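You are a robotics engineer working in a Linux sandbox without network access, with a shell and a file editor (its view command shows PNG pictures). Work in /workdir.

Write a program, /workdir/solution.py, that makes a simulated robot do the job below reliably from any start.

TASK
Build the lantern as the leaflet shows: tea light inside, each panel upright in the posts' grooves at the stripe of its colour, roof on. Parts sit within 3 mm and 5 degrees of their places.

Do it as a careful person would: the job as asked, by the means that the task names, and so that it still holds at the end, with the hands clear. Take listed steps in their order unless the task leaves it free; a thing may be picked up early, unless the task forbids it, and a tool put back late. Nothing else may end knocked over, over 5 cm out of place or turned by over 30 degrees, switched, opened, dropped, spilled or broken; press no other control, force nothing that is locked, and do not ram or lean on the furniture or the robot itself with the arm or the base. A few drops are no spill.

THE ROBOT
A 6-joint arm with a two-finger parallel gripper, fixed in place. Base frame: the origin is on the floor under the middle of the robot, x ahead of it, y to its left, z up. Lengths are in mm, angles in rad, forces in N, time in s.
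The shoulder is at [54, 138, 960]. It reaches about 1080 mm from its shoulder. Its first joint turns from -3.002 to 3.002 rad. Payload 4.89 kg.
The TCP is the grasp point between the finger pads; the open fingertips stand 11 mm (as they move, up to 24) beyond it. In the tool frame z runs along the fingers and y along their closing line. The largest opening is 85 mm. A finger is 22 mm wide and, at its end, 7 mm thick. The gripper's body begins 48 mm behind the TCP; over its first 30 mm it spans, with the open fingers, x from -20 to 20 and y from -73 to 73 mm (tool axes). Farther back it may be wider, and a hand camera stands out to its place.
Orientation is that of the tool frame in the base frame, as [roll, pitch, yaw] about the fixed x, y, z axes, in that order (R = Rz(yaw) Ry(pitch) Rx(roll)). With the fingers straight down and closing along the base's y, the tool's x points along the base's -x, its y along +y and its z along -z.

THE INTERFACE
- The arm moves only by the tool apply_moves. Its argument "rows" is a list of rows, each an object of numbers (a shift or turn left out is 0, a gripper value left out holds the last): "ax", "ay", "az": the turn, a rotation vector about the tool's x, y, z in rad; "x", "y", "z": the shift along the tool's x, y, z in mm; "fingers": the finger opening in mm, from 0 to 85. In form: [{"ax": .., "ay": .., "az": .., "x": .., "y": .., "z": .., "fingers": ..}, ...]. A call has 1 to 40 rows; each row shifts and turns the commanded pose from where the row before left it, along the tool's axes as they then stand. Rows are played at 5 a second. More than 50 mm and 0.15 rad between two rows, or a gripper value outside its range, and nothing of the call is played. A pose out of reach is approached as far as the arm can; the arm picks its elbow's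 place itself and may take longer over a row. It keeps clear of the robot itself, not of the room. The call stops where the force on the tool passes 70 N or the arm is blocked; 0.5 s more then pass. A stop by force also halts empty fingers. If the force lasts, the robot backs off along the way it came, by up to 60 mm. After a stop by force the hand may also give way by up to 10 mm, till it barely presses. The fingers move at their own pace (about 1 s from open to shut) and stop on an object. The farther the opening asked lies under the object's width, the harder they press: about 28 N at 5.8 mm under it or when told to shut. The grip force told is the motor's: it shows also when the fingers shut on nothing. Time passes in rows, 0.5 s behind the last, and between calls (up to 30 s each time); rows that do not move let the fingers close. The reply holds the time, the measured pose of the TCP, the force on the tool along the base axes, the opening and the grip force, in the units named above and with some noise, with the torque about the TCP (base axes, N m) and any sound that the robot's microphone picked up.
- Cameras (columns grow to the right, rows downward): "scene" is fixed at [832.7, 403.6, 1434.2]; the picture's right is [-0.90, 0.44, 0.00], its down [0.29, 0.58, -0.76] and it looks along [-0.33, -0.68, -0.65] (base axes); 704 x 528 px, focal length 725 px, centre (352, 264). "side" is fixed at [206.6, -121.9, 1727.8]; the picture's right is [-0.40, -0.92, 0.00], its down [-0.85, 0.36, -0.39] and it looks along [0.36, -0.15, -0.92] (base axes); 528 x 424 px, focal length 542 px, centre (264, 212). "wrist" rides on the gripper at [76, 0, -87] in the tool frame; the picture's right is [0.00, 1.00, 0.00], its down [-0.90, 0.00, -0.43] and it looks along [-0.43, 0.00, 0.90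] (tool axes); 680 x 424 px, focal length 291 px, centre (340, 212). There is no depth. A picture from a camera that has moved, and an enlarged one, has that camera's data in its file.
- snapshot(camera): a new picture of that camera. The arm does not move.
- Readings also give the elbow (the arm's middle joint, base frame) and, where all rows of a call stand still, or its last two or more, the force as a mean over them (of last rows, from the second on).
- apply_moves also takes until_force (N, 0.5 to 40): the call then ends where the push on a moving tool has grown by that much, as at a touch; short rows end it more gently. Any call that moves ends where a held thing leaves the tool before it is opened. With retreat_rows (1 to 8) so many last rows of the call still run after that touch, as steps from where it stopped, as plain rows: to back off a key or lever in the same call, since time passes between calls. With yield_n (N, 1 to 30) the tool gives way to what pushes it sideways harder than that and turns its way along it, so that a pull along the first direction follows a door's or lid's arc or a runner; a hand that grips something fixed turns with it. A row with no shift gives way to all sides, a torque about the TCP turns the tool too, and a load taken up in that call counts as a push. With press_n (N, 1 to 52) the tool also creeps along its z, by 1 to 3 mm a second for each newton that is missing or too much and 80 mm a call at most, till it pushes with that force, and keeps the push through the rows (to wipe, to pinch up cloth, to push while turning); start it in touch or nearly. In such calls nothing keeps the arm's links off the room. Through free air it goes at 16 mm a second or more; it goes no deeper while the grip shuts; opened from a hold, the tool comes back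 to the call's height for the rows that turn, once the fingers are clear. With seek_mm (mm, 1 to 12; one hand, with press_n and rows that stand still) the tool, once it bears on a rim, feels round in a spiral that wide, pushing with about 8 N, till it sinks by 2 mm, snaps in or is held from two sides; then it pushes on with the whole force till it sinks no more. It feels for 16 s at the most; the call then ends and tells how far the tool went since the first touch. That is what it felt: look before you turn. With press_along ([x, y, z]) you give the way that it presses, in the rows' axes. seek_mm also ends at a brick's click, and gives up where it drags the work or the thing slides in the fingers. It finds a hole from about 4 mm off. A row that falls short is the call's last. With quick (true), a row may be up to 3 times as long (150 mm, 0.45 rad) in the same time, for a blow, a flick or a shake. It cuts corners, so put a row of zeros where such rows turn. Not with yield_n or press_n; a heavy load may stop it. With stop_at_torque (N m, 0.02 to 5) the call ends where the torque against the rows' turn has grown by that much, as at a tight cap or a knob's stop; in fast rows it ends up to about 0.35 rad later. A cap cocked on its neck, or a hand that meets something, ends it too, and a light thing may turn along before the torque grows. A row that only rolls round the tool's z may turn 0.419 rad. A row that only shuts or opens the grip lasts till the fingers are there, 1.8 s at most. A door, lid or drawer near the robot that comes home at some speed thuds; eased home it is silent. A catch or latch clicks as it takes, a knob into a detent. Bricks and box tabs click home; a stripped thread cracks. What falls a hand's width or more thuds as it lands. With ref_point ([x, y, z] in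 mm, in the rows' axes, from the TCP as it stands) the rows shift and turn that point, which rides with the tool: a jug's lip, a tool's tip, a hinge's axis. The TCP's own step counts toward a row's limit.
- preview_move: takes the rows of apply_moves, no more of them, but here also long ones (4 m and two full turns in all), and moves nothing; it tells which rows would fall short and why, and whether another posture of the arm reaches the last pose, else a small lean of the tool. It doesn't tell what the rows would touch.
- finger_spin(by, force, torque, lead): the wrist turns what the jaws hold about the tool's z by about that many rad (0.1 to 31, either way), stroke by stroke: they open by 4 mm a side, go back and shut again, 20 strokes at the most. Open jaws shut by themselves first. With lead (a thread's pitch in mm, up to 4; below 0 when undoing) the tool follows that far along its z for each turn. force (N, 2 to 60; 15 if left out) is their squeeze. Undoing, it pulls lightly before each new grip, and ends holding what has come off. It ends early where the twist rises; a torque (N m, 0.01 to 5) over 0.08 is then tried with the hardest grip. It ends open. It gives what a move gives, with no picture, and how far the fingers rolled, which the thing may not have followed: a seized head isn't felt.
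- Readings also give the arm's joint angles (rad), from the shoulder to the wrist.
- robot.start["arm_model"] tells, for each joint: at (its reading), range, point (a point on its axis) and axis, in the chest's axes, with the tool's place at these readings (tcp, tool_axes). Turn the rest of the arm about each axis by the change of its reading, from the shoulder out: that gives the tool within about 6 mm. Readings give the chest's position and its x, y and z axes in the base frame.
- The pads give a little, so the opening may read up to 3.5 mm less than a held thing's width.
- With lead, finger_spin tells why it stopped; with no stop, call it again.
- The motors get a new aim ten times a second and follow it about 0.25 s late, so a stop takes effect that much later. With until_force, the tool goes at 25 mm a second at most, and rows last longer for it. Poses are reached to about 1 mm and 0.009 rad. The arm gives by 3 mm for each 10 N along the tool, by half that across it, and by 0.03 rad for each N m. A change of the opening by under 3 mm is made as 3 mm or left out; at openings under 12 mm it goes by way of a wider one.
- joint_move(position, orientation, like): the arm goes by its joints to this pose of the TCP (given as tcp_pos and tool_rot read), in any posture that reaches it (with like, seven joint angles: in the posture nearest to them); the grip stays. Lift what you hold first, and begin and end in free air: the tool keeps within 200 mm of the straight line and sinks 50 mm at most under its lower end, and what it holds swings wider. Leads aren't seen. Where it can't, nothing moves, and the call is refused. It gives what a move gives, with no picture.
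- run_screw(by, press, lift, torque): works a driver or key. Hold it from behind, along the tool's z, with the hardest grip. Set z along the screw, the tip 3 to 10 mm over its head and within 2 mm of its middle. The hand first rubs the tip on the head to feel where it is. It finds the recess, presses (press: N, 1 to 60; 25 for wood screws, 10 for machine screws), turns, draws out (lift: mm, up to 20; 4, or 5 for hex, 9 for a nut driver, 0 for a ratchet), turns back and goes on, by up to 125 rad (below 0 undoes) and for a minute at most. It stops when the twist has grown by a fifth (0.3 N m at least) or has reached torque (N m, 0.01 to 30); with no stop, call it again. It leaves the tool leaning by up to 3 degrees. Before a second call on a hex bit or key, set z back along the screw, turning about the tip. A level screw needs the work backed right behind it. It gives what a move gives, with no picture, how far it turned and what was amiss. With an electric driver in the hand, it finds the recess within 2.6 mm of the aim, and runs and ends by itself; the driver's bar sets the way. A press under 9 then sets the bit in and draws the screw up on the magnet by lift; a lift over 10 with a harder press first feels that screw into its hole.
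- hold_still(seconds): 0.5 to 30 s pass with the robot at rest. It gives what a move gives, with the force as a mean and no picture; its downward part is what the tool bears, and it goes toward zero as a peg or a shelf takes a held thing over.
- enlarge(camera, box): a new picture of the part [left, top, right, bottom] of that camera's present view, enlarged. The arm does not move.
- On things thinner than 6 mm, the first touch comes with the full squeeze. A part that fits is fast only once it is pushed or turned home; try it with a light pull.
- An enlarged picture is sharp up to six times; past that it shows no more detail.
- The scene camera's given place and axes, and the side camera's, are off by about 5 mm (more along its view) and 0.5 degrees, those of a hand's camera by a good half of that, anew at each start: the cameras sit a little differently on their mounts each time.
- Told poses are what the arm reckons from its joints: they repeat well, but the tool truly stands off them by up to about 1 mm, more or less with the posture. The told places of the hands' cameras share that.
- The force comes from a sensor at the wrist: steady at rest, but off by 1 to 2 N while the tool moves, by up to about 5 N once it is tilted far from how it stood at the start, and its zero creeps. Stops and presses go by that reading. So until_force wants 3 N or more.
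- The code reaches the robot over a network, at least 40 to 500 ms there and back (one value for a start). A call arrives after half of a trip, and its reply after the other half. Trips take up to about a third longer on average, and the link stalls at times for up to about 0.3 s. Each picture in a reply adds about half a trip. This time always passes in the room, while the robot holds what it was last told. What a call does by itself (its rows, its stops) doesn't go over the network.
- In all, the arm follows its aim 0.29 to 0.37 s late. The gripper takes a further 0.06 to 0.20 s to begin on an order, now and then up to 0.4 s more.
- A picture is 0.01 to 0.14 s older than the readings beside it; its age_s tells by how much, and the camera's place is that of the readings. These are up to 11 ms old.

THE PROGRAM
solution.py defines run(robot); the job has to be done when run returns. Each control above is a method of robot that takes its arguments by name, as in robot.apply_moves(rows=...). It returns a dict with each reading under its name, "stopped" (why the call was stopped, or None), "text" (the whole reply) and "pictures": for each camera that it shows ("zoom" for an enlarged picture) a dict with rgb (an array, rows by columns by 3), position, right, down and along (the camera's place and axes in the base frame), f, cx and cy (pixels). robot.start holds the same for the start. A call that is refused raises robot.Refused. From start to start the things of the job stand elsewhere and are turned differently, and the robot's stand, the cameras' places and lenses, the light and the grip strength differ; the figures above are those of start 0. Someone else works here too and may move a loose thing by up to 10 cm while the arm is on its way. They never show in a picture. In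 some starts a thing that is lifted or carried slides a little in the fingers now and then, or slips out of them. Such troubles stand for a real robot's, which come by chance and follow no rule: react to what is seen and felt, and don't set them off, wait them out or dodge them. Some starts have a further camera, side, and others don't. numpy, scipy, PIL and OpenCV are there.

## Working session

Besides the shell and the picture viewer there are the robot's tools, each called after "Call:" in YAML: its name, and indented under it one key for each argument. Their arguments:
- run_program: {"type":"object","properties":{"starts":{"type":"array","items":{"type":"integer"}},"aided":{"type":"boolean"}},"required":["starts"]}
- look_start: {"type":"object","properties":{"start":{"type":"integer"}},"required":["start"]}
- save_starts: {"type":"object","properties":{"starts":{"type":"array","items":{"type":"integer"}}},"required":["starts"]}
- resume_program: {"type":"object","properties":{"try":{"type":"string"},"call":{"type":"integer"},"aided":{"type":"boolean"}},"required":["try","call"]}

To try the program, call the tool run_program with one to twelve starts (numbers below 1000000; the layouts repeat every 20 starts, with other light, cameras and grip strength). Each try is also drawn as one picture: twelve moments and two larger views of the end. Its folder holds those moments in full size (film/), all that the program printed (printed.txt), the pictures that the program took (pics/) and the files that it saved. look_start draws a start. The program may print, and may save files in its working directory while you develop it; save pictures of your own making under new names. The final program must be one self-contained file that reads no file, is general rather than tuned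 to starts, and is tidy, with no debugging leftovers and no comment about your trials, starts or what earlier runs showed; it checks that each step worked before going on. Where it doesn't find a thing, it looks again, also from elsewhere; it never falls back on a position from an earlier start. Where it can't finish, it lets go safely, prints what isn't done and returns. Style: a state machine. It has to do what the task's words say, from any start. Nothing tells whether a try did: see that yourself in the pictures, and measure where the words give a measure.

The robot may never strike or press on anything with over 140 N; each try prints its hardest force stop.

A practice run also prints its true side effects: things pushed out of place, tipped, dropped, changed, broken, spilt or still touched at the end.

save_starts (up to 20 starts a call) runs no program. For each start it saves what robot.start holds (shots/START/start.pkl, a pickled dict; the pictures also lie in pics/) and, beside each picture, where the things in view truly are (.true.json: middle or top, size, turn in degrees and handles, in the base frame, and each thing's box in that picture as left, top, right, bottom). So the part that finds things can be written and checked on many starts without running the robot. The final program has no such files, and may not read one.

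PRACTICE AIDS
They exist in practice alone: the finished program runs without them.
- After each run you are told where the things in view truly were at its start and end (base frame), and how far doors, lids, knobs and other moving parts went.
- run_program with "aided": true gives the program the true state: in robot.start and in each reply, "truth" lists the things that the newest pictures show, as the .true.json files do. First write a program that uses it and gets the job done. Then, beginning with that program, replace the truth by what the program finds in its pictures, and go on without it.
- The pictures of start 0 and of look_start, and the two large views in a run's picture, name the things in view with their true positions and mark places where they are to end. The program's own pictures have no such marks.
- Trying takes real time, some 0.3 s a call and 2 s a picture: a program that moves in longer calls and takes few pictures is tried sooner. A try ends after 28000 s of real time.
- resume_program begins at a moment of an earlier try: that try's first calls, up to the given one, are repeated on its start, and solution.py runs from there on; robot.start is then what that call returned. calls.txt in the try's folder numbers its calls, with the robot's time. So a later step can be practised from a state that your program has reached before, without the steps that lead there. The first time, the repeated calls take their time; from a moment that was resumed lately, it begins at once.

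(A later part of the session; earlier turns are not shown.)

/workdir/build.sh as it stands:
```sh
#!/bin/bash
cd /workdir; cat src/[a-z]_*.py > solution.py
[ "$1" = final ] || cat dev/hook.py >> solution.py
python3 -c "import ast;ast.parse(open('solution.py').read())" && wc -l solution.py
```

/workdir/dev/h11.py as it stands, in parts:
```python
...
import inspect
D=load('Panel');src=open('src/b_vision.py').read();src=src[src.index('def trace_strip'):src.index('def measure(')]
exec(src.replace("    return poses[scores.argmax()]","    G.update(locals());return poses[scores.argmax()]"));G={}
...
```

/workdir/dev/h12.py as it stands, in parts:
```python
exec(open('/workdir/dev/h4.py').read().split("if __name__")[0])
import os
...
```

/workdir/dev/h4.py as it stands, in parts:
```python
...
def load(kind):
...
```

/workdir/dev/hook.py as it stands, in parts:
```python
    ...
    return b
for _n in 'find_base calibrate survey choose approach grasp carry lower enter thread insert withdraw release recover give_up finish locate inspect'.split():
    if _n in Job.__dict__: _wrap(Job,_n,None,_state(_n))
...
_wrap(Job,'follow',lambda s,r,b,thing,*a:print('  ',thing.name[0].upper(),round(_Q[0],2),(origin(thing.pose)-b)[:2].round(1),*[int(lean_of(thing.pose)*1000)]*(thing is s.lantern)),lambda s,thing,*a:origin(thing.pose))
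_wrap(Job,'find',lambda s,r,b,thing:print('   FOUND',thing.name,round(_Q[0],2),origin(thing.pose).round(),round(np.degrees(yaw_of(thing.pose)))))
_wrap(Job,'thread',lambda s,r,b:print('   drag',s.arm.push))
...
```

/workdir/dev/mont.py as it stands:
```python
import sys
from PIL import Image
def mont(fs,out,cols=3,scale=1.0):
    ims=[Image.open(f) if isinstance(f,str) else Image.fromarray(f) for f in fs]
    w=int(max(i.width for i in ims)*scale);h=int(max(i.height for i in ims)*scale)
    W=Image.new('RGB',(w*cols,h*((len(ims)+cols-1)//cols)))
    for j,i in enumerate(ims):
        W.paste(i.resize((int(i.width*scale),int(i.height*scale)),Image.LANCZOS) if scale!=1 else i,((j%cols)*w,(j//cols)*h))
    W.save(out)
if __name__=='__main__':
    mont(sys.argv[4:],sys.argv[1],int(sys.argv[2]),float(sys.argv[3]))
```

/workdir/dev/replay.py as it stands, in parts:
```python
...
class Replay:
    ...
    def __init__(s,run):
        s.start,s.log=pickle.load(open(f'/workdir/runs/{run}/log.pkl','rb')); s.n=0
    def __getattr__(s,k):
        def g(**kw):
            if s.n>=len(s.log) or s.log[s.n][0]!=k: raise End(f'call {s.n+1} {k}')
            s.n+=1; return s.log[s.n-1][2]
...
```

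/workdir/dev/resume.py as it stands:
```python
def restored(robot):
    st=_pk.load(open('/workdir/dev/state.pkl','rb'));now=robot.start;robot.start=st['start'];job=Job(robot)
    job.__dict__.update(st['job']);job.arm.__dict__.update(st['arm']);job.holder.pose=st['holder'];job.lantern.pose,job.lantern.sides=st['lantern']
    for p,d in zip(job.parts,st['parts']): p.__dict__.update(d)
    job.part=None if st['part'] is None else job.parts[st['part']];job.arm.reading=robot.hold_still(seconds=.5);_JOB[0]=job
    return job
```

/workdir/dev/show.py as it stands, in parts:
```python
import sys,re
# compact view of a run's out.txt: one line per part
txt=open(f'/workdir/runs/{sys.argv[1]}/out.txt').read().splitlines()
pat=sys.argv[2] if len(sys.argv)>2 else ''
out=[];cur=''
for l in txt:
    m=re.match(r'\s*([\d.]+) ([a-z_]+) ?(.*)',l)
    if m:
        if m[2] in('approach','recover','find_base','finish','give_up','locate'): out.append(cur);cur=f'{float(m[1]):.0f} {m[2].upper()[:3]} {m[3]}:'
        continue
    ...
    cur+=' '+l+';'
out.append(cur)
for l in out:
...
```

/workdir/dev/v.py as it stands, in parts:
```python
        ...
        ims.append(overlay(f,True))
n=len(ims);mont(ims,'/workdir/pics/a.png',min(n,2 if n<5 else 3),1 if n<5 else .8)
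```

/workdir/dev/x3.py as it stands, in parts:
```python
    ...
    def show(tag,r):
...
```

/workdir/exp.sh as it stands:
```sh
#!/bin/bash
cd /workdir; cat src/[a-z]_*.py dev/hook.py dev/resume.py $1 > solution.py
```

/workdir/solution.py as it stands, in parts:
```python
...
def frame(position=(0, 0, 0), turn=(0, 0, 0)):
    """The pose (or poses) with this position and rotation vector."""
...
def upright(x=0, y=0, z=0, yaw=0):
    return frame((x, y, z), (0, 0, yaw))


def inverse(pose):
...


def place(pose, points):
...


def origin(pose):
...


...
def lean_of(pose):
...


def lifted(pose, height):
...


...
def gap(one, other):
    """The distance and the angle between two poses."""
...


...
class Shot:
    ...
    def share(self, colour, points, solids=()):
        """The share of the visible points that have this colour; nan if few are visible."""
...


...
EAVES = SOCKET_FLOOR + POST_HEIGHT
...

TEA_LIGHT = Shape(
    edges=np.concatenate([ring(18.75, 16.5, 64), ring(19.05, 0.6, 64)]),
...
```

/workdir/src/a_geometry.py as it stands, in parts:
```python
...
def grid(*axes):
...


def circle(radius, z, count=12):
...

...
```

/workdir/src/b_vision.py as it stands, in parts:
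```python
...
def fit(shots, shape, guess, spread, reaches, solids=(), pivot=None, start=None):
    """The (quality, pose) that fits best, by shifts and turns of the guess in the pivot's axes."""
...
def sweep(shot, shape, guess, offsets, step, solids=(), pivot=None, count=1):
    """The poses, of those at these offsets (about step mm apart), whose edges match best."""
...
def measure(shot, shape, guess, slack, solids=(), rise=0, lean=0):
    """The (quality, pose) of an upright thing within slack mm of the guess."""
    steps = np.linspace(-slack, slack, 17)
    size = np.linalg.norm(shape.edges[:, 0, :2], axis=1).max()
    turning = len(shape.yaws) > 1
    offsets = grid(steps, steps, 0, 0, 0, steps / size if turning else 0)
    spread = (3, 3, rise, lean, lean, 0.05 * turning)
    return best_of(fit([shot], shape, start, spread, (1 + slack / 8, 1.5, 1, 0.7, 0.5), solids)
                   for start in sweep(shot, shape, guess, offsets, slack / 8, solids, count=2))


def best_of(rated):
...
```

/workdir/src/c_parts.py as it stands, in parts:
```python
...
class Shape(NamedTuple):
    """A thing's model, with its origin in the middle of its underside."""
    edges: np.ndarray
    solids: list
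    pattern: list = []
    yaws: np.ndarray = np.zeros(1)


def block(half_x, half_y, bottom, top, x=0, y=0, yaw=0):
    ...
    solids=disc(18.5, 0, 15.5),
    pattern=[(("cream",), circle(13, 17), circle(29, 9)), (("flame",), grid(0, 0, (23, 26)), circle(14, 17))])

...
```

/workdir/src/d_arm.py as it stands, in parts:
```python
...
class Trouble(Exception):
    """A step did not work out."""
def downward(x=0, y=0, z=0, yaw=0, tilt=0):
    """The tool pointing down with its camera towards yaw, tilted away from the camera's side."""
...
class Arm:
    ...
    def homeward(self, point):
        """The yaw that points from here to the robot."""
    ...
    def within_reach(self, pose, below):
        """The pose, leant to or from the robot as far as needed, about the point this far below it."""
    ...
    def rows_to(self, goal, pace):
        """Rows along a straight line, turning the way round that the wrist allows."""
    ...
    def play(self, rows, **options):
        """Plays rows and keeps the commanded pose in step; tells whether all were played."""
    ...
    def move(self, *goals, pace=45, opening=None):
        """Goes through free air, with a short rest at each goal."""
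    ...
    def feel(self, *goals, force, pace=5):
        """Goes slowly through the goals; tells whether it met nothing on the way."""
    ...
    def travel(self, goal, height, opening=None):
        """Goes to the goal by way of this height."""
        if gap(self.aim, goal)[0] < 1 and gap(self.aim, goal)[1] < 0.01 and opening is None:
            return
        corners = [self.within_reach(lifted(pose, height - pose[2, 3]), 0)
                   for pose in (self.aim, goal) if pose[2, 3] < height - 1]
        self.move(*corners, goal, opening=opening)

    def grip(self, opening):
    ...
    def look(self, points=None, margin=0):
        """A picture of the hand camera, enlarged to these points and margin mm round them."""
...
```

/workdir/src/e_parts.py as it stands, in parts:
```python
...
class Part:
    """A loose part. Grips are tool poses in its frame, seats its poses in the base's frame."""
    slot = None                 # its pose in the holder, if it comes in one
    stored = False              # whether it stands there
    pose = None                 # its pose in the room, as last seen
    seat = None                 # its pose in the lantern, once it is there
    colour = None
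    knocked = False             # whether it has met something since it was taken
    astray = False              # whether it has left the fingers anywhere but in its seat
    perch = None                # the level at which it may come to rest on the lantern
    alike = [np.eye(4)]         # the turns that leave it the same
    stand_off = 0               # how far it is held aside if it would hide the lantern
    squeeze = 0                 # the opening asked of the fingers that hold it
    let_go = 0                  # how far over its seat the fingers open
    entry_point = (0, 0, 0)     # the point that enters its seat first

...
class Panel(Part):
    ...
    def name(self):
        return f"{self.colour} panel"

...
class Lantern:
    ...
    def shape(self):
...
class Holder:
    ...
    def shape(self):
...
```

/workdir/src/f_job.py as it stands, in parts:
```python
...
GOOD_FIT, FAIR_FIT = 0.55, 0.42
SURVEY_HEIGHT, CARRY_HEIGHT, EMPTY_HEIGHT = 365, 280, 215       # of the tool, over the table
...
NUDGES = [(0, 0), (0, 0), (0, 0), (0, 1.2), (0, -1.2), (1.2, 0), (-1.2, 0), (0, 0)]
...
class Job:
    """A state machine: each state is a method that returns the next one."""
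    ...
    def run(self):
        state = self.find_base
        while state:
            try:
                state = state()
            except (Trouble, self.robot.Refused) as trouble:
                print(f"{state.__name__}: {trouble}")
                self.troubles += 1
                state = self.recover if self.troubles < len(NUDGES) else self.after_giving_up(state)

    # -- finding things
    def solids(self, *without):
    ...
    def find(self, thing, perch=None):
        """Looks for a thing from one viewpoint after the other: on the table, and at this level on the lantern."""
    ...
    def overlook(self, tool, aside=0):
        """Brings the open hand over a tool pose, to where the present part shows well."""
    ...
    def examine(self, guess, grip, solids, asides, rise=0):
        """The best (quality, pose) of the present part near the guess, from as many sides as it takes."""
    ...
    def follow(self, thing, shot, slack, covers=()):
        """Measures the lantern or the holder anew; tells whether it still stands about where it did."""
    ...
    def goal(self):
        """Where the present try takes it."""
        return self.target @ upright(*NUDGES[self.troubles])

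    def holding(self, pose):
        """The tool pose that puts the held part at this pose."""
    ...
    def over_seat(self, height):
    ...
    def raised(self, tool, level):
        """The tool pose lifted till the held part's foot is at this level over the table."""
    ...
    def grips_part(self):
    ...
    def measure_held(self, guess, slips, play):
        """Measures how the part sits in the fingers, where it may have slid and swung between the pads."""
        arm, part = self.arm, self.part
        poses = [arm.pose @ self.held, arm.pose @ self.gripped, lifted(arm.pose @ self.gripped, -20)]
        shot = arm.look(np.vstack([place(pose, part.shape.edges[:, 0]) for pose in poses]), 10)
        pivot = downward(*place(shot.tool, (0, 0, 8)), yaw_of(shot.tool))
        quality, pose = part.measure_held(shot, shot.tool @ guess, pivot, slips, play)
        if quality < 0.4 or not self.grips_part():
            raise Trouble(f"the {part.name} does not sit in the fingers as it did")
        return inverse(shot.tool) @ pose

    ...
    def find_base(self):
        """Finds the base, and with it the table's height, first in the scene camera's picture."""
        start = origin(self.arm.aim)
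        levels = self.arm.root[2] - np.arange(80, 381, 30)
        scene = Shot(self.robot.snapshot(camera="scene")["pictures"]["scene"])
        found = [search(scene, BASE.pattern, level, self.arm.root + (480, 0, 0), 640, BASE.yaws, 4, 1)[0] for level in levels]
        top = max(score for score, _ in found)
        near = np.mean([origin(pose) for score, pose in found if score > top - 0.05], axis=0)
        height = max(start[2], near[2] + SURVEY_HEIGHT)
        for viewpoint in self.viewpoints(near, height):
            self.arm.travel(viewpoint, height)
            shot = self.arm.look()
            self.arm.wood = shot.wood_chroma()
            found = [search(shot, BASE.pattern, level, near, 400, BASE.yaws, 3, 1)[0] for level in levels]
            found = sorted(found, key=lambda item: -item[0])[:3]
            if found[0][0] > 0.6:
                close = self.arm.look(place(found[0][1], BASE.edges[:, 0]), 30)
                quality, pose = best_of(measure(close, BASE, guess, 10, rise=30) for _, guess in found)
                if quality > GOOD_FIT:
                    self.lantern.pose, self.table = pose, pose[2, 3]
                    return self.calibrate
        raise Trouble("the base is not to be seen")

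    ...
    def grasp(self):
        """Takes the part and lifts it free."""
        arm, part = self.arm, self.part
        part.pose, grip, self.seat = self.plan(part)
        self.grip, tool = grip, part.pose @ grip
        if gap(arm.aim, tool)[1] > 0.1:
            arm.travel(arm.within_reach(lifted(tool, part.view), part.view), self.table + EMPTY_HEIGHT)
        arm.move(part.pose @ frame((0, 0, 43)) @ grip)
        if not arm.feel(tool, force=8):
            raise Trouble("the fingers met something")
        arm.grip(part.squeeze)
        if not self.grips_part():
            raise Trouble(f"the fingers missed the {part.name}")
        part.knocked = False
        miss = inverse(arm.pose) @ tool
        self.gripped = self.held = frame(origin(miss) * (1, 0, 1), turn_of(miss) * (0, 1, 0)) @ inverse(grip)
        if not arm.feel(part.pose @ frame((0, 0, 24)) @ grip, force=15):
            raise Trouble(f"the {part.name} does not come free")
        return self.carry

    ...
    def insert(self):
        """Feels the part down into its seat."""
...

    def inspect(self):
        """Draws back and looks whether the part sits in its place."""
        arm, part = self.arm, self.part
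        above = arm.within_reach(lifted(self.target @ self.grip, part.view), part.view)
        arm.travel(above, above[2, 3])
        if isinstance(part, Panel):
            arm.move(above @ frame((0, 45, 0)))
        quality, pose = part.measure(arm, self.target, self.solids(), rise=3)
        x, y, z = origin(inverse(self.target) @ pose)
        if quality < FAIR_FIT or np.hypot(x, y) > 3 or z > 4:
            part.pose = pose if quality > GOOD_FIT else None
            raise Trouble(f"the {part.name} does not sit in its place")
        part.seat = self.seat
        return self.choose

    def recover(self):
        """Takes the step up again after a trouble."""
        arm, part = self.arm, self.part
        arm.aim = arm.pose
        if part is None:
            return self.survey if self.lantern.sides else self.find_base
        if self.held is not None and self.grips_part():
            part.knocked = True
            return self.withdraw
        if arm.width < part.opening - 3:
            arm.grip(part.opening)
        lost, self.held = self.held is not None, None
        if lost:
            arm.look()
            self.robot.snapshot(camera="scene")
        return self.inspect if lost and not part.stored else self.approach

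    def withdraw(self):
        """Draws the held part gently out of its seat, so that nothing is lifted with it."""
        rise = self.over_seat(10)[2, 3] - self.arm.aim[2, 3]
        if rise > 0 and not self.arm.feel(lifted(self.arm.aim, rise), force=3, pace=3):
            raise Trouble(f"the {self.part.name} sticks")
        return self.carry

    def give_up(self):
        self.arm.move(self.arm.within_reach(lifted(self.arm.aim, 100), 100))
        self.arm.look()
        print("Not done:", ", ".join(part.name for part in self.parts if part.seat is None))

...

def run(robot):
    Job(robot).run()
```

```bash
cd /workdir && python3 - <<'E'
s=open('src/d_arm.py').read()
s=s.replace('''        if gap(self.aim, goal)[0] < 1 and gap(self.aim, goal)[1] < 0.01 and opening is None:
            return
''','''        distance, angle = gap(self.aim, goal)
        if distance < 4 and angle < 0.04 and (opening is None or abs(opening - self.width) < 3):
            return
''')
open('src/d_arm.py','w').write(s)
s=open('src/f_job.py').read()
s=s.replace('''        if gap(arm.aim, tool)[1] > 0.1:
            arm.travel(arm.within_reach(lifted(tool, part.view), part.view), self.table + EMPTY_HEIGHT)
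''','''        self.overlook(tool)
''')
s=s.replace('''        if not arm.feel(tool, force=8):
            raise''','''        if not arm.feel(tool, force=8) and not (part.astray and gap(arm.pose, tool)[0] < 5):
            raise''')
s=s.replace('''            raise Trouble(f"the {part.name} does not come free")
        return self.carry''','''            raise Trouble(f"the {part.name} does not come free")
        return self.withdraw if part.astray else self.carry''')
a=s.index('    def inspect(self');b=s.index('    def withdraw(self')
s=s[:a]+'''    def inspect(self):
        """Draws back and looks whether the part sits in its place."""
        part = self.part
        asides = (45, -45, 20) if isinstance(part, Panel) else (0, 35, -35)
        quality, pose = self.examine(self.target, self.grip, self.solids(), asides, rise=3)
        x, y, z = origin(inverse(self.target) @ pose)
        if quality < FAIR_FIT or np.hypot(x, y) > 3 or z > 4 or lean_of(pose) > 0.07:
            part.astray, part.pose = True, pose if quality > GOOD_FIT else None
            part.stored = part.pose is None and part.slot is not None
            raise Trouble(f"the {part.name} does not sit in its place")
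        part.seat = self.seat
        return self.choose

    def recover(self):
        """Takes the step up again after a trouble."""
        arm, part = self.arm, self.part
        arm.aim = arm.pose
        if part is None:
            return self.survey if self.lantern.sides else self.find_base
        if self.held is not None and self.grips_part():
            part.knocked = True
            return self.withdraw
        if arm.width < part.opening - 3:
            arm.grip(part.opening)
        if self.held is None:
            return self.approach
        self.held, part.astray = None, True
        return self.inspect

'''+s[b:]
a=s.index('    def give_up(self');b=s.index('def run(robot)')
s=s[:a]+'''    def put_back(self):
        """Sets the held part down where it was taken."""
        arm, home = self.arm, self.holding(self.part.pose)
        self.withdraw()
        arm.move(self.raised(arm.aim, EAVES + 35), self.raised(home, EAVES + 35), lifted(home, 50))
        arm.feel(home, force=5)
        return self.finish

    def finish(self):
        """Lets go, takes the hand clear and tells how far the job is."""
        arm = self.arm
        missing = [part.name for part in self.parts if part.seat is None]
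        print(f"Not done: {', '.join(missing)}." if missing else "The lantern is built.")
        if self.held is not None:
            arm.grip(self.part.opening)
        arm.move(arm.within_reach(lifted(arm.aim, 100 if missing else 60), 150))


'''+s[b:]
s=s.replace('''                state = self.recover if self.troubles < len(NUDGES) else self.after_giving_up(state)
''','''                state = self.after_trouble(state)

    def after_trouble(self, state):
        self.arm.aim = self.arm.pose
        if state in (self.finish, self.put_back):
            return self.finish if state == self.put_back else None
        if self.troubles < len(NUDGES):
            return self.recover
        return self.put_back if self.held is not None and self.grips_part() else self.finish
''')
s=s.replace('''        arm, part = self.arm, self.part
        arm.aim = arm.pose
        if part is None:''','''        arm, part = self.arm, self.part
        if part is None:''')
s=s.replace("upright(*NUDGES[self.troubles])","upright(*NUDGES[self.troubles % len(NUDGES)])")
open('src/f_job.py','w').write(s)
s=open('src/e_parts.py').read()
s=s.replace('''    colour = None
    knocked''','''    colour = None
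    knocked''')
s=s.replace('''        return f"{self.colour} panel"''','''        return f"{self.colour} panel" if self.colour else "panel"''')
open('src/e_parts.py','w').write(s)
s=open('dev/hook.py').read()
s=s.replace("finish locate inspect","finish put_back inspect")
open('dev/hook.py','w').write(s)
s=open('dev/show.py').read()
s=s.replace("'give_up','locate'","'put_back'")
open('dev/show.py','w').write(s)
E
./build.sh
cat > dev/x_drop.py <<'E'
# dev only: lets the tea light / roof fall at chosen moments, to practise the recovery
import random as _rn
_DROPS={'tea light':[.55,.9,.8,1.0,.95],'roof':[.3,1.0,.93]}
_carry=Job.carry
def carry(s):
    q=_DROPS.get(s.part.name)
    if not q: return _carry(s)
    print(f"{s.arm.reading['t']:6.1f} carry {s.part.name}")
    f=q.pop(0);arm=s.arm;part=s.part
    over=s.over_seat(0)@frame((-part.stand_off,0,0));level=62 if isinstance(part,TeaLight) else EAVES+35
    arm.move(s.raised(arm.aim,level));goal=s.raised(over,level)
    rows=arm.rows_to(goal,45);k=int(round(len(rows)*f))
    if f>=1: rows+=[{'x':float(_rn.choice([-4,4])),'y':3.0}]
    k=min(max(k-2,0),len(rows)-1);rows[k]['fingers']=part.opening
    arm.play(rows+[{'x':0.0}]*3);print('   DROPPED',f,arm.width);s.troubles=-1
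    raise Trouble('test drop')
Job.carry=carry
_ch=Job.choose
def choose(s):
    if s.part is not None and _DROPS.get(s.part.name):
        p=s.part;p.seat=None;p.astray=True;print('   AGAIN');return s.approach
    return _ch(s)
Job.choose=choose
E
cat src/[a-z]_*.py dev/hook.py dev/x_drop.py > solution.py
```

```text
1355 solution.py
```

Call:
run_program:
  starts: [33,34]

```text
start 33: the program ran to its end; ended at 38 s after 28 calls; force stops 0; side effects: none; picture: runs/027_start33/film.png
truly, at the start (base frame, mm): lantern base middle [668.0, -345.0, 747.0], turned -144.0 degrees; grooved post middle [830.0, -23.0, 806.0], turned -148.0 degrees; grooved post middle [883.0, -107.0, 806.0], turned -148.0 degrees; grooved post middle [857.0, -65.0, 806.0], turned 32.0 degrees; grooved post middle [910.0, -150.0, 806.0], turned -58.0 degrees; heart panel middle [782.0, -115.0, 798.0], turned -148.0 degrees; tree panel middle [825.0, -183.0, 798.0], turned -148.0 degrees; star panel middle [761.0, -82.0, 798.0], turned -148.0 degrees; house panel middle [804.0, -149.0, 798.0], turned -148.0 degrees; battery tea light middle [491.0, -324.0, 753.0], turned 108.0 degrees; lantern roof middle [552.0, -537.0, 761.0], turned 153.0 degrees; orange strip middle [260.0, -468.0, 744.0], turned -134.0 degrees; blue short strip middle [294.0, -519.0, 744.0], turned -133.0 degrees; pink long strip middle [362.0, -536.0, 744.0], turned -134.0 degrees
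truly, at the end (base frame, mm): lantern base middle [668.0, -345.0, 747.0], turned -144.0 degrees; grooved post middle [830.0, -23.0, 806.0], turned -148.0 degrees; grooved post middle [883.0, -107.0, 806.0], turned -148.0 degrees; grooved post middle [857.0, -65.0, 806.0], turned 32.0 degrees; grooved post middle [910.0, -150.0, 806.0], turned -58.0 degrees; heart panel middle [782.0, -115.0, 798.0], turned -148.0 degrees; tree panel middle [825.0, -183.0, 798.0], turned -148.0 degrees; star panel middle [761.0, -82.0, 798.0], turned -148.0 degrees; house panel middle [804.0, -149.0, 798.0], turned -148.0 degrees; battery tea light middle [491.0, -324.0, 753.0], turned 108.0 degrees; lantern roof middle [552.0, -537.0, 761.0], turned 153.0 degrees; teal short strip middle [416.0, -566.0, 744.0], turned -136.0 degrees; pink long strip middle [362.0, -536.0, 744.0], turned -134.0 degrees

start 34: the program ran to its end; ended at 43 s after 36 calls; force stops 0; side effects: none; picture: runs/027_start34/film.png
truly, at the start (base frame, mm): lantern base middle [589.0, -270.0, 747.0], turned -132.0 degrees; grooved post middle [836.0, -82.0, 806.0], turned -159.0 degrees; grooved post middle [871.0, -176.0, 806.0], turned -159.0 degrees; grooved post middle [854.0, -129.0, 806.0], turned 21.0 degrees; grooved post middle [889.0, -222.0, 806.0], turned -69.0 degrees; heart panel middle [771.0, -164.0, 798.0], turned -159.0 degrees; tree panel middle [799.0, -239.0, 798.0], turned -159.0 degrees; star panel middle [756.0, -127.0, 798.0], turned -159.0 degrees; house panel middle [785.0, -201.0, 798.0], turned -159.0 degrees; battery tea light middle [484.0, -211.0, 753.0], turned -43.0 degrees; lantern roof middle [508.0, -569.0, 761.0], turned 57.0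 degrees; parts holder middle [805.0, -174.0, 748.0], turned -159.0 degrees; pincushion top middle [813.0, 85.0, 754.0], turned 45.0 degrees; china thimble middle [870.0, 141.0, 747.0], turned -135.0 degrees; upper tier middle [923.0, 18.0, 747.0], turned -135.0 degrees; brass thumb nut middle [972.0, -88.0, 758.0], turned -135.0 degrees
truly, at the end (base frame, mm): lantern base middle [589.0, -270.0, 747.0], turned -132.0 degrees; grooved post middle [836.0, -82.0, 806.0], turned -159.0 degrees; grooved post middle [871.0, -176.0, 806.0], turned -159.0 degrees; grooved post middle [854.0, -129.0, 806.0], turned 21.0 degrees; grooved post middle [889.0, -222.0, 806.0], turned -69.0 degrees; heart panel middle [771.0, -164.0, 798.0], turned -159.0 degrees; tree panel middle [799.0, -239.0, 798.0], turned -159.0 degrees; star panel middle [756.0, -127.0, 798.0], turned -159.0 degrees; house panel middle [785.0, -201.0, 798.0], turned -159.0 degrees; battery tea light middle [484.0, -211.0, 753.0], turned -43.0 degrees; lantern roof middle [508.0, -569.0, 761.0], turned 57.0 degrees; parts holder middle [805.0, -174.0, 748.0], turned -159.0 degrees
```

```bash
cd /workdir && for s in 33 34; do echo == $s; python3 dev/show.py 027_start$s 'tea|roof|REC' 330 | grep -v '^[0-9]* REC [a-z ]*:$'; done
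```

```text
== 33
34 APP tea light: Traceback (most recent call last):; File "solution.py", line 1352, in run; try: _run(_Rec(robot)); ~~~~^^^^^^^^^^^^^; File "solution.py", line 1291, in run; Job(robot).run(); ~~~~~~~~~~~~~~^^; File "solution.py", line 900, in run; state = state(); File "solution.py", line 1315, in g; r=f(s,*a,**k); File "soluti
== 34
39 APP tea light: Traceback (most recent call last):; File "solution.py", line 1352, in run; try: _run(_Rec(robot)); ~~~~^^^^^^^^^^^^^; File "solution.py", line 1291, in run; Job(robot).run(); ~~~~~~~~~~~~~~^^; File "solution.py", line 900, in run; state = state(); File "solution.py", line 1315, in g; r=f(s,*a,**k); File "soluti
```

```bash
cd /workdir && sed -i "s/_wrap(Job,'find',lambda s,r,b,thing:/_wrap(Job,'find',lambda s,r,b,thing,*a:/" dev/hook.py && cat src/[a-z]_*.py dev/hook.py dev/x_drop.py > solution.py; python3 -m pyflakes solution.py 2>/dev/null | head
```

```text
(no output)
```

Call:
run_program:
  starts: [33,34]

```text
start 33: the program ran to its end; ended at 200 s after 263 calls; force stops 0; side effects: none; picture: runs/028_start33/film.png
truly, at the start (base frame, mm): lantern base middle [668.0, -345.0, 747.0], turned -144.0 degrees; grooved post middle [830.0, -23.0, 806.0], turned -148.0 degrees; grooved post middle [883.0, -107.0, 806.0], turned -148.0 degrees; grooved post middle [857.0, -65.0, 806.0], turned 32.0 degrees; grooved post middle [910.0, -150.0, 806.0], turned -58.0 degrees; heart panel middle [782.0, -115.0, 798.0], turned -148.0 degrees; tree panel middle [825.0, -183.0, 798.0], turned -148.0 degrees; star panel middle [761.0, -82.0, 798.0], turned -148.0 degrees; house panel middle [804.0, -149.0, 798.0], turned -148.0 degrees; battery tea light middle [491.0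, -324.0, 753.0], turned 108.0 degrees; lantern roof middle [552.0, -537.0, 761.0], turned 153.0 degrees; orange strip middle [260.0, -468.0, 744.0], turned -134.0 degrees; blue short strip middle [294.0, -519.0, 744.0], turned -133.0 degrees; pink long strip middle [362.0, -536.0, 744.0], turned -134.0 degrees
truly, at the end (base frame, mm): lantern base middle [632.0, -395.0, 747.0], turned -144.0 degrees; grooved post middle [830.0, -23.0, 806.0], turned -148.0 degrees; grooved post middle [883.0, -107.0, 806.0], turned -148.0 degrees; grooved post middle [857.0, -65.0, 806.0], turned 32.0 degrees; grooved post middle [910.0, -150.0, 806.0], turned -58.0 degrees; heart panel middle [782.0, -115.0, 798.0], turned -148.0 degrees; tree panel middle [825.0, -183.0, 798.0], turned -148.0 degrees; star panel middle [761.0, -82.0, 798.0], turned -148.0 degrees; house panel middle [804.0, -149.0, 798.0], turned -148.0 degrees; battery tea light middle [507.0, -318.0, 748.0], turned 116.0 degrees; lantern roof middle [552.0, -537.0, 761.0], turned 153.0 degrees; lantern leaflet middle [942.0, -416.0, 868.0], turned -135.0 degrees
Not done: tea light, post, post, post, post, yellow panel, pink panel, blue panel, green panel, roof.

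start 34: the program ran to its end; ended at 123 s after 88 calls; force stops 0; side effects: none; picture: runs/028_start34/film.png
truly, at the start (base frame, mm): lantern base middle [589.0, -270.0, 747.0], turned -132.0 degrees; grooved post middle [836.0, -82.0, 806.0], turned -159.0 degrees; grooved post middle [871.0, -176.0, 806.0], turned -159.0 degrees; grooved post middle [854.0, -129.0, 806.0], turned 21.0 degrees; grooved post middle [889.0, -222.0, 806.0], turned -69.0 degrees; heart panel middle [771.0, -164.0, 798.0], turned -159.0 degrees; tree panel middle [799.0, -239.0, 798.0], turned -159.0 degrees; star panel middle [756.0, -127.0, 798.0], turned -159.0 degrees; house panel middle [785.0, -201.0, 798.0], turned -159.0 degrees; battery tea light middle [484.0, -211.0, 753.0], turned -43.0 degrees; lantern roof middle [508.0, -569.0, 761.0], turned 57.0 degrees; parts holder middle [805.0, -174.0, 748.0], turned -159.0 degrees; pincushion top middle [813.0, 85.0, 754.0], turned 45.0 degrees; china thimble middle [870.0, 141.0, 747.0], turned -135.0 degrees; upper tier middle [923.0, 18.0, 747.0], turned -135.0 degrees; brass thumb nut middle [972.0, -88.0, 758.0], turned -135.0 degrees
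truly, at the end (base frame, mm): lantern base middle [589.0, -270.0, 747.0], turned -132.0 degrees; grooved post middle [836.0, -82.0, 806.0], turned -159.0 degrees; grooved post middle [871.0, -176.0, 806.0], turned -159.0 degrees; grooved post middle [854.0, -129.0, 806.0], turned 21.0 degrees; grooved post middle [889.0, -222.0, 806.0], turned -69.0 degrees; heart panel middle [771.0, -164.0, 798.0], turned -159.0 degrees; tree panel middle [799.0, -239.0, 798.0], turned -159.0 degrees; star panel middle [756.0, -127.0, 798.0], turned -159.0 degrees; house panel middle [785.0, -201.0, 798.0], turned -159.0 degrees; battery tea light middle [497.0, -202.0, 753.0], turned -29.0 degrees; lantern roof middle [508.0, -569.0, 761.0], turned 57.0 degrees; parts holder middle [805.0, -174.0, 748.0], turned -159.0 degrees; lantern leaflet middle [855.0, -533.0, 868.0], turned -131.0 degrees; teal short strip middle [381.0, -602.0, 744.0], turned -136.0 degrees; pink long strip middle [327.0, -571.0, 744.0], turned -134.0 degrees; pincushion top middle [813.0, 85.0, 754.0], turned 45.0 degrees
Not done: tea light, post, post, post, post, yellow panel, pink panel, blue panel, green panel, roof.
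```

```bash
cd /workdir && for s in 33 34; do echo == $s; python3 dev/show.py 028_start$s 'tea|roof|REC' 330 | grep -v '^[0-9]* REC [a-z ]*:$'; done
```

```text
== 33
33 APP tea light: FOUND tea light .74 [491. -324. 735.] 0; #30 part .84 [.1 -.1 0] [0 0 0]; DROPPED .55 58.0; carry: test drop;
52 REC tea light: #38 check .2 [-6.4 -10.8 -1.1] [9. -7. 0]; #40 check .26 [1.3 7.4 -1.1] [-3. -4. 0]; #42 check .13 [-7.4 -8.7 1.3] [2. 15. 0]; inspect: the tea light does not sit in its place;
57 APP tea light: approach: the tea light is not to be seen;
77 APP tea light: approach: the tea light is not to be seen;
98 APP tea light: approach: the tea light is not to be seen;
118 APP tea light: approach: the tea light is not to be seen;
138 APP tea light: approach: the tea light is not to be seen;
158 APP tea light: approach: the tea light is not to be seen;
178 APP tea light: approach: the tea light is not to be seen;
198 FIN tea light: Not done: tea light, post, post, post, post, yellow panel, pink panel, blue panel, green panel, roof.;
== 34
39 APP tea light: FOUND tea light .91 [485. -212. 736.] 0; #38 part .94 [.3 -.2 0] [0 0 0]; DROPPED .55 58.0; carry: test drop;
56 REC tea light: #46 check .95 [3.5 -.2 -3.] [-4. -2. 0]; inspect: the tea light does not sit in its place;
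57 APP tea light: #48 part .95 [-.2 -.1 -.5] [-4. 9. 0]; grasp: the fingers missed the tea light;
66 APP tea light: #54 part .92 [.1 -.2 -.2] [0 -1. 0]; [57] STOP stopped in row 1: the held thing left the tool [.7, .1, .3] 34.0; grasp: the fingers missed the tea light;
75 APP tea light: #60 part .95 [.1 .1 .1] [-2. 6. 0]; grasp: the fingers missed the tea light;
84 APP tea light: #66 part .97 [0 .1 -.3] [1. 3. 0]; [69] STOP stopped in row 2: the held thing left the tool [.0, .3, 1.8] 30.4; grasp: the fingers missed the tea light;
94 APP tea light: #72 part .97 [-.1 .1 .1] [-1. -2. 0]; grasp: the fingers missed the tea light;
104 APP tea light: #78 part .94 [.3 -.1 0] [3. -6. 0]; [80] STOP stopped in row 9: touch [.1, .1, 1.9] 58.4; grasp: the fingers missed the tea light;
114 APP tea light: #84 part .94 [-.1 .1 0] [1. -3. 0]; [86] STOP stopped in row 9: touch [-.2, .4, 1.8] 58.4; grasp: the fingers missed the tea light;
122 FIN tea light: Not done: tea light, post, post, post, post, yellow panel, pink panel, blue panel, green panel, roof.;
```

```bash
cd /workdir && cat > dev/pic.py <<'E'
"""pic.py RUN:call[,call] ... -> the pictures of those calls"""
import pickle,sys,cv2
sys.path.insert(0,'/workdir/dev')
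from mont import mont
ims=[]
for a in sys.argv[1:]:
    run,cs=a.split(':');s,L=pickle.load(open(f'/workdir/runs/{run}/log.pkl','rb'))
    for c in map(int,cs.split(',')):
        while not L[c-1][2].get('pictures'): c+=1
        im=cv2.resize(list(L[c-1][2]['pictures'].values())[0]['rgb'],(680,424)).copy();cv2.putText(im,str(c),(4,20),0,.7,(0,255,0),2);ims.append(im)
n=len(ims);mont(ims,'/workdir/pics/a.png',min(n,2 if n<5 else 3),.8 if n<5 else .66)
E
sed -n 43,60p runs/028_start33/calls.txt | tr '\n' ';'; python3 dev/pic.py 028_start33:44,45,46,47 028_start34:46,38
```

```text
43 59.6 s apply_moves;44 59.7 s snapshot;45 59.9 s enlarge;46 60.1 s enlarge;47 60.4 s enlarge;48 62.5 s apply_moves;49 62.6 s snapshot;50 62.8 s enlarge;51 63.0 s enlarge;52 63.2 s enlarge;53 65.9 s apply_moves;54 66.0 s snapshot;55 66.2 s enlarge;56 66.5 s enlarge;57 66.6 s enlarge;58 69.8 s apply_moves;59 69.8 s snapshot;60 70.0 s enlarge;
```

View /workdir/pics/a.png

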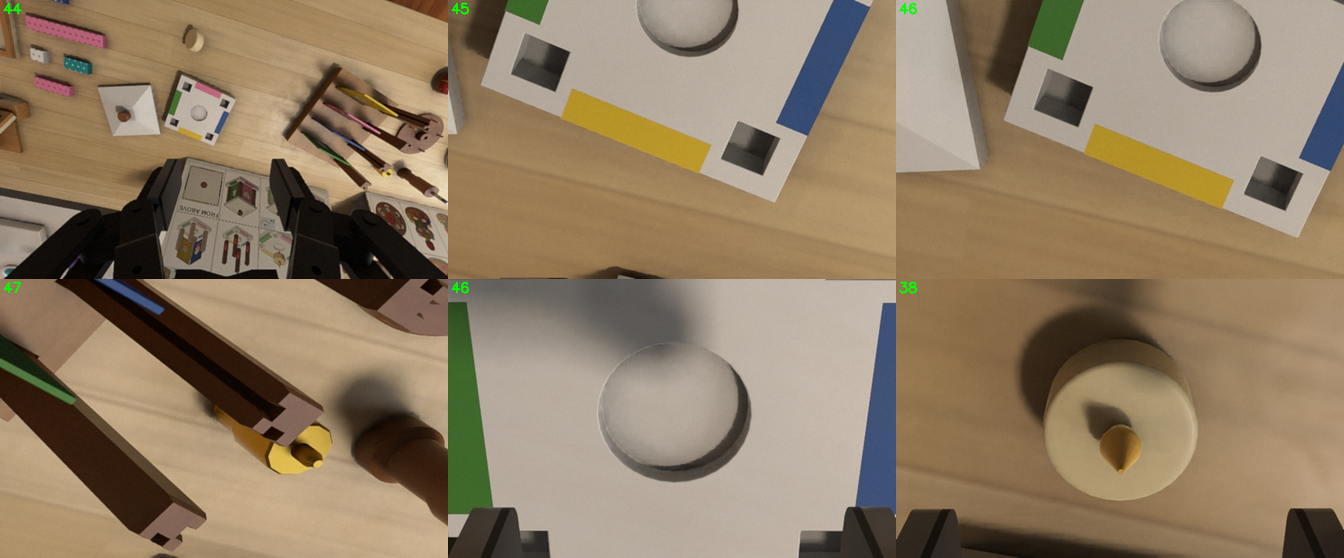

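```bash
cd /workdir && cat > dev/old.py <<'E'
"""old(run, patch): replays a try with the code it was run with; patch(ns) may wrap things first."""
import pickle,sys,io,contextlib,glob,numpy as np,cv2
sys.path.insert(0,'/workdir/dev')
from mont import mont
np.set_printoptions(suppress=True,linewidth=200,precision=3)
class End(Exception): pass
class Replay:
    class Refused(Exception): pass
    def __init__(s,run,upto=None):
        s.start,s.log=pickle.load(open(f'/workdir/runs/{run}/log.pkl','rb'));s.log=s.log[:upto];s.n=0
    def __getattr__(s,k):
        def g(**kw):
            if s.n>=len(s.log) or s.log[s.n][0]!=k: raise End(f'call {s.n+1} {k}')
            s.n+=1;return s.log[s.n-1][2]
        return g
def old(run,patch=None,upto=None):
    ns={};exec(open(f'/workdir/runs/{run}/solution.py').read(),ns);r=ns['R']=Replay(run,upto);job=ns['J']=ns['Job'](r)
    if patch: patch(ns)
    with contextlib.redirect_stdout(io.StringIO()):
        try: job.run()
        except End: pass
    return ns
def after(ns,cls,name,fn):
    f=getattr(ns[cls],name) if cls else ns[name]
    def g(*a,**k):
        r=f(*a,**k);fn(r,*a,**k);return r
    g.__name__=name
    setattr(ns[cls],name,g) if cls else ns.__setitem__(name,g)
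E
cat > dev/t1.py <<'E'
exec(open('/workdir/dev/old.py').read())
for run in sys.argv[1:]:
    out=[]
    def patch(ns):
        def fn(r,shot,shape,*a,**k):
            if shape is ns['TEA_LIGHT']: out.append('%.2f/%.2f'%(r[0],shot.share('flame',ns['place'](r[1],ns['grid']((-1,1),(-1,1),(22,25,28))))))
        after(ns,None,'measure',fn)
    old(run,patch,50);print(run[4:],' '.join(out))
E
time python3 dev/t1.py $(ls runs | grep -E '^02[348]')
```

```text
start10 0.14/0.00 0.19/0.35 0.31/0.12 0.19/0.00 0.16/0.00 0.28/0.00 0.21/0.08 0.13/0.00 0.33/0.59 0.65/1.00 0.91/0.89
start11 0.93/1.00 0.86/0.99
start13 0.89/1.00 0.83/0.81 0.86/1.00
start14 0.78/1.00 0.95/0.64 0.83/1.00
start8 0.91/1.00 0.89/0.99 0.83/1.00
start9 0.83/1.00 0.86/0.99 0.77/1.00
start11 0.93/1.00 0.88/1.00 0.83/1.00
start15 0.13/0.00 0.18/0.02 0.38/0.58 0.18/0.00 0.11/0.33 0.00/nan 0.22/0.00 0.20/0.00 0.15/0.00 0.85/0.98 0.92/0.99
start16 0.86/1.00 0.89/1.00 0.94/1.00
start17 0.91/0.95 0.94/0.55 0.66/0.69
start18 0.95/1.00 0.89/0.66 0.84/0.73
start19 0.84/1.00 0.82/1.00 0.40/1.00 0.52/1.00 0.15/0.00 0.37/0.00 0.39/1.00 0.32/0.66 0.09/0.39 0.63/1.00 0.41/1.00
start30 0.13/0.33 0.10/0.33 0.00/nan 0.17/0.00 0.12/0.00 0.20/0.46 0.57/0.86
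start31 0.94/1.00 0.85/1.00 0.86/0.99
start32 0.95/1.00 0.84/1.00 0.88/1.00
start9 0.81/1.00 0.86/1.00 0.75/1.00
start33 0.92/1.00 0.74/1.00 0.84/0.78 0.20/0.00 0.26/0.00 0.13/nan 0.14/0.00 0.14/0.00 0.24/0.00 0.15/0.00
start34 0.74/1.00 0.91/1.00 0.94/0.81 0.95/0.00 0.95/0.00
real	1m29.011s
user	1m26.742s
sys	0m4.087s
```

```bash
cd /workdir && python3 - <<'E'
s=open('src/c_parts.py').read()
s=s.replace('''    yaws: np.ndarray = np.zeros(1)
''','''    yaws: np.ndarray = np.zeros(1)
    marks: list = []            # (colour, points) that tell it from things with like edges
''')
s=s.replace('''(("flame",), grid(0, 0, (23, 26)), circle(14, 17))])''','''(("flame",), grid(0, 0, (23, 26)), circle(14, 17))],
    marks=[("flame", grid((-1, 1), (-1, 1), (22, 25, 28)))])''')
open('src/c_parts.py','w').write(s)
s=open('src/b_vision.py').read()
s=s.replace('''    return best_of(fit([shot], shape, start, spread, (1 + slack / 8, 1.5, 1, 0.7, 0.5), solids)
                   for start in sweep(shot, shape, guess, offsets, slack / 8, solids, count=2))
''','''    quality, pose = best_of(fit([shot], shape, start, spread, (1 + slack / 8, 1.5, 1, 0.7, 0.5), solids)
                            for start in sweep(shot, shape, guess, offsets, slack / 8, solids, count=2))
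    return quality * all(shot.share(colour, place(pose, points)) > 0.25 for colour, points in shape.marks), pose
''')
open('src/b_vision.py','w').write(s)
s=open('src/f_job.py').read()
s=s.replace('''        part = self.part
        asides = (45''','''        part = self.part
        if part.astray and not part.stand_off:
            self.overlook(self.target @ self.grip)
            if not self.follow(self.lantern, self.arm.look(), 6):
                self.find(self.lantern)
        asides = (45''')
open('src/f_job.py','w').write(s)
E
cat > dev/inject.py <<'E'
"""inject.py RUN CALL: pickles the job's state as it is when call CALL+1 is about to be made"""
exec(open('/workdir/dev/old.py').read())
last=[None]
ns=old(sys.argv[1],lambda ns:[after(ns,'Arm',n,lambda r,s,*a,**k:last.__setitem__(0,s.aim.copy())) for n in('play','look')],int(sys.argv[2]));job=ns['J']
st=dict(job={k:getattr(job,k,None) for k in('table','seat','grip','gripped','held')},part=job.parts.index(job.part) if job.part else None,
 parts=[dict(p.__dict__) for p in job.parts],lantern=(job.lantern.pose,job.lantern.sides),holder=job.holder.pose,
 arm=dict(mount=job.arm.mount,offset=job.arm.offset,wood=job.arm.wood,aim=last[0]),start=ns['R'].start)
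pickle.dump(st,open('/workdir/dev/state.pkl','wb'))
E
python3 dev/inject.py 028_start33 43; cat > dev/e2.py <<'E'
def _run(robot):
    job=restored(robot);arm=job.arm;p=np.array([507,-318,748.])
    box=p+grid((-25,25),(-25,25),(-13,25))
    arm.look(box,30)
    for yaw in (0,1.5,-1.5):
        arm.travel(downward(*p[:2],735+105,arm.homeward(p)+yaw),735+105);arm.look(box,10)
    print('ok')
E
./exp.sh dev/e2.py
```

```text
(no output)
```

Call:
resume_program:
  try: "028_start33"
  call: 43

```text
start 33: the program ran to its end; ended at 72 s after 8 calls; force stops 0; side effects: none; picture: runs/029_start33/film.png
truly, at the start (base frame, mm): lantern base middle [668.0, -345.0, 747.0], turned -144.0 degrees; grooved post middle [830.0, -23.0, 806.0], turned -148.0 degrees; grooved post middle [883.0, -107.0, 806.0], turned -148.0 degrees; grooved post middle [857.0, -65.0, 806.0], turned 32.0 degrees; grooved post middle [910.0, -150.0, 806.0], turned -58.0 degrees; heart panel middle [782.0, -115.0, 798.0], turned -148.0 degrees; tree panel middle [825.0, -183.0, 798.0], turned -148.0 degrees; star panel middle [761.0, -82.0, 798.0], turned -148.0 degrees; house panel middle [804.0, -149.0, 798.0], turned -148.0 degrees; battery tea light middle [491.0, -324.0, 753.0], turned 108.0 degrees; lantern roof middle [552.0, -537.0, 761.0], turned 153.0 degrees; orange strip middle [260.0, -468.0, 744.0], turned -134.0 degrees; blue short strip middle [294.0, -519.0, 744.0], turned -133.0 degrees; pink long strip middle [362.0, -536.0, 744.0], turned -134.0 degrees
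truly, at the end (base frame, mm): lantern base middle [632.0, -395.0, 747.0], turned -144.0 degrees; grooved post middle [830.0, -23.0, 806.0], turned -148.0 degrees; grooved post middle [883.0, -107.0, 806.0], turned -148.0 degrees; grooved post middle [857.0, -65.0, 806.0], turned 32.0 degrees; grooved post middle [910.0, -150.0, 806.0], turned -58.0 degrees; heart panel middle [782.0, -115.0, 798.0], turned -148.0 degrees; tree panel middle [825.0, -183.0, 798.0], turned -148.0 degrees; star panel middle [761.0, -82.0, 798.0], turned -148.0 degrees; house panel middle [804.0, -149.0, 798.0], turned -148.0 degrees; battery tea light middle [507.0, -318.0, 748.0], turned 116.0 degrees; lantern roof middle [552.0, -537.0, 761.0], turned 153.0 degrees; pink long strip middle [362.0, -536.0, 744.0], turned -134.0 degrees; teal short strip middle [416.0, -566.0, 744.0], turned -136.0 degrees; orange strip middle [260.0, -468.0, 744.0], turned -134.0 degrees; blue short strip middle [294.0, -519.0, 744.0], turned -133.0 degrees; white square middle [362.0, -621.0, 744.0], turned -138.0 degrees
ok
```

```bash
cd /workdir && r=$(ls runs | tail -1); echo $r; python3 dev/pic.py $r:2,4,6,8
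```

```text
029_start33
```

View /workdir/pics/a.png

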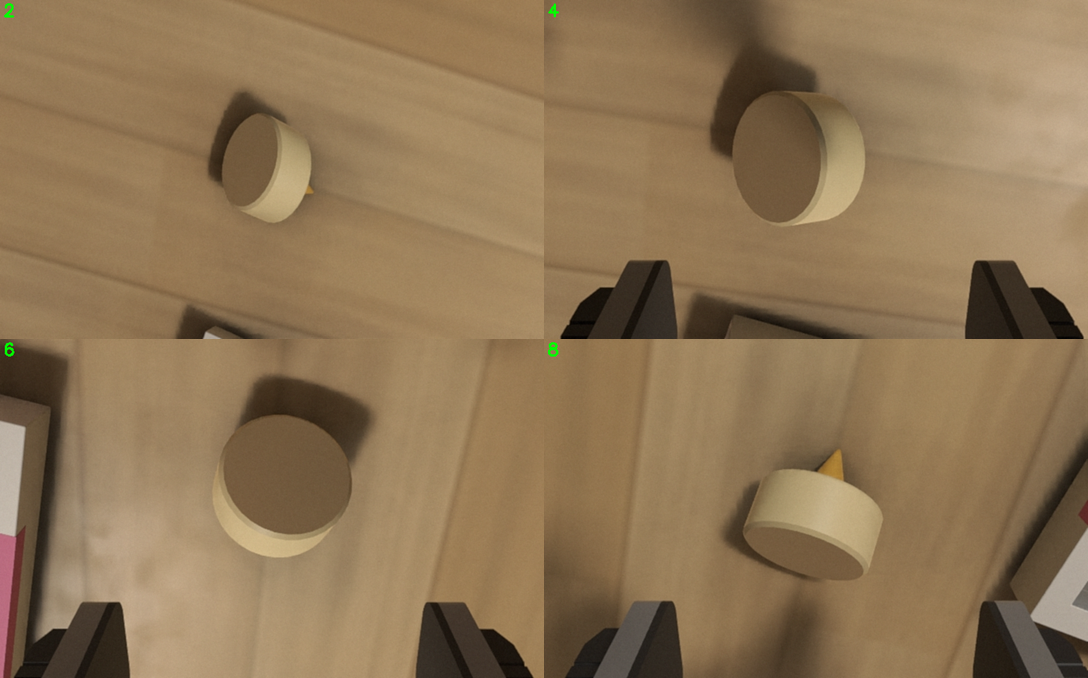

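```bash
cd /workdir && ./build.sh
```

```text
1362 solution.py
```

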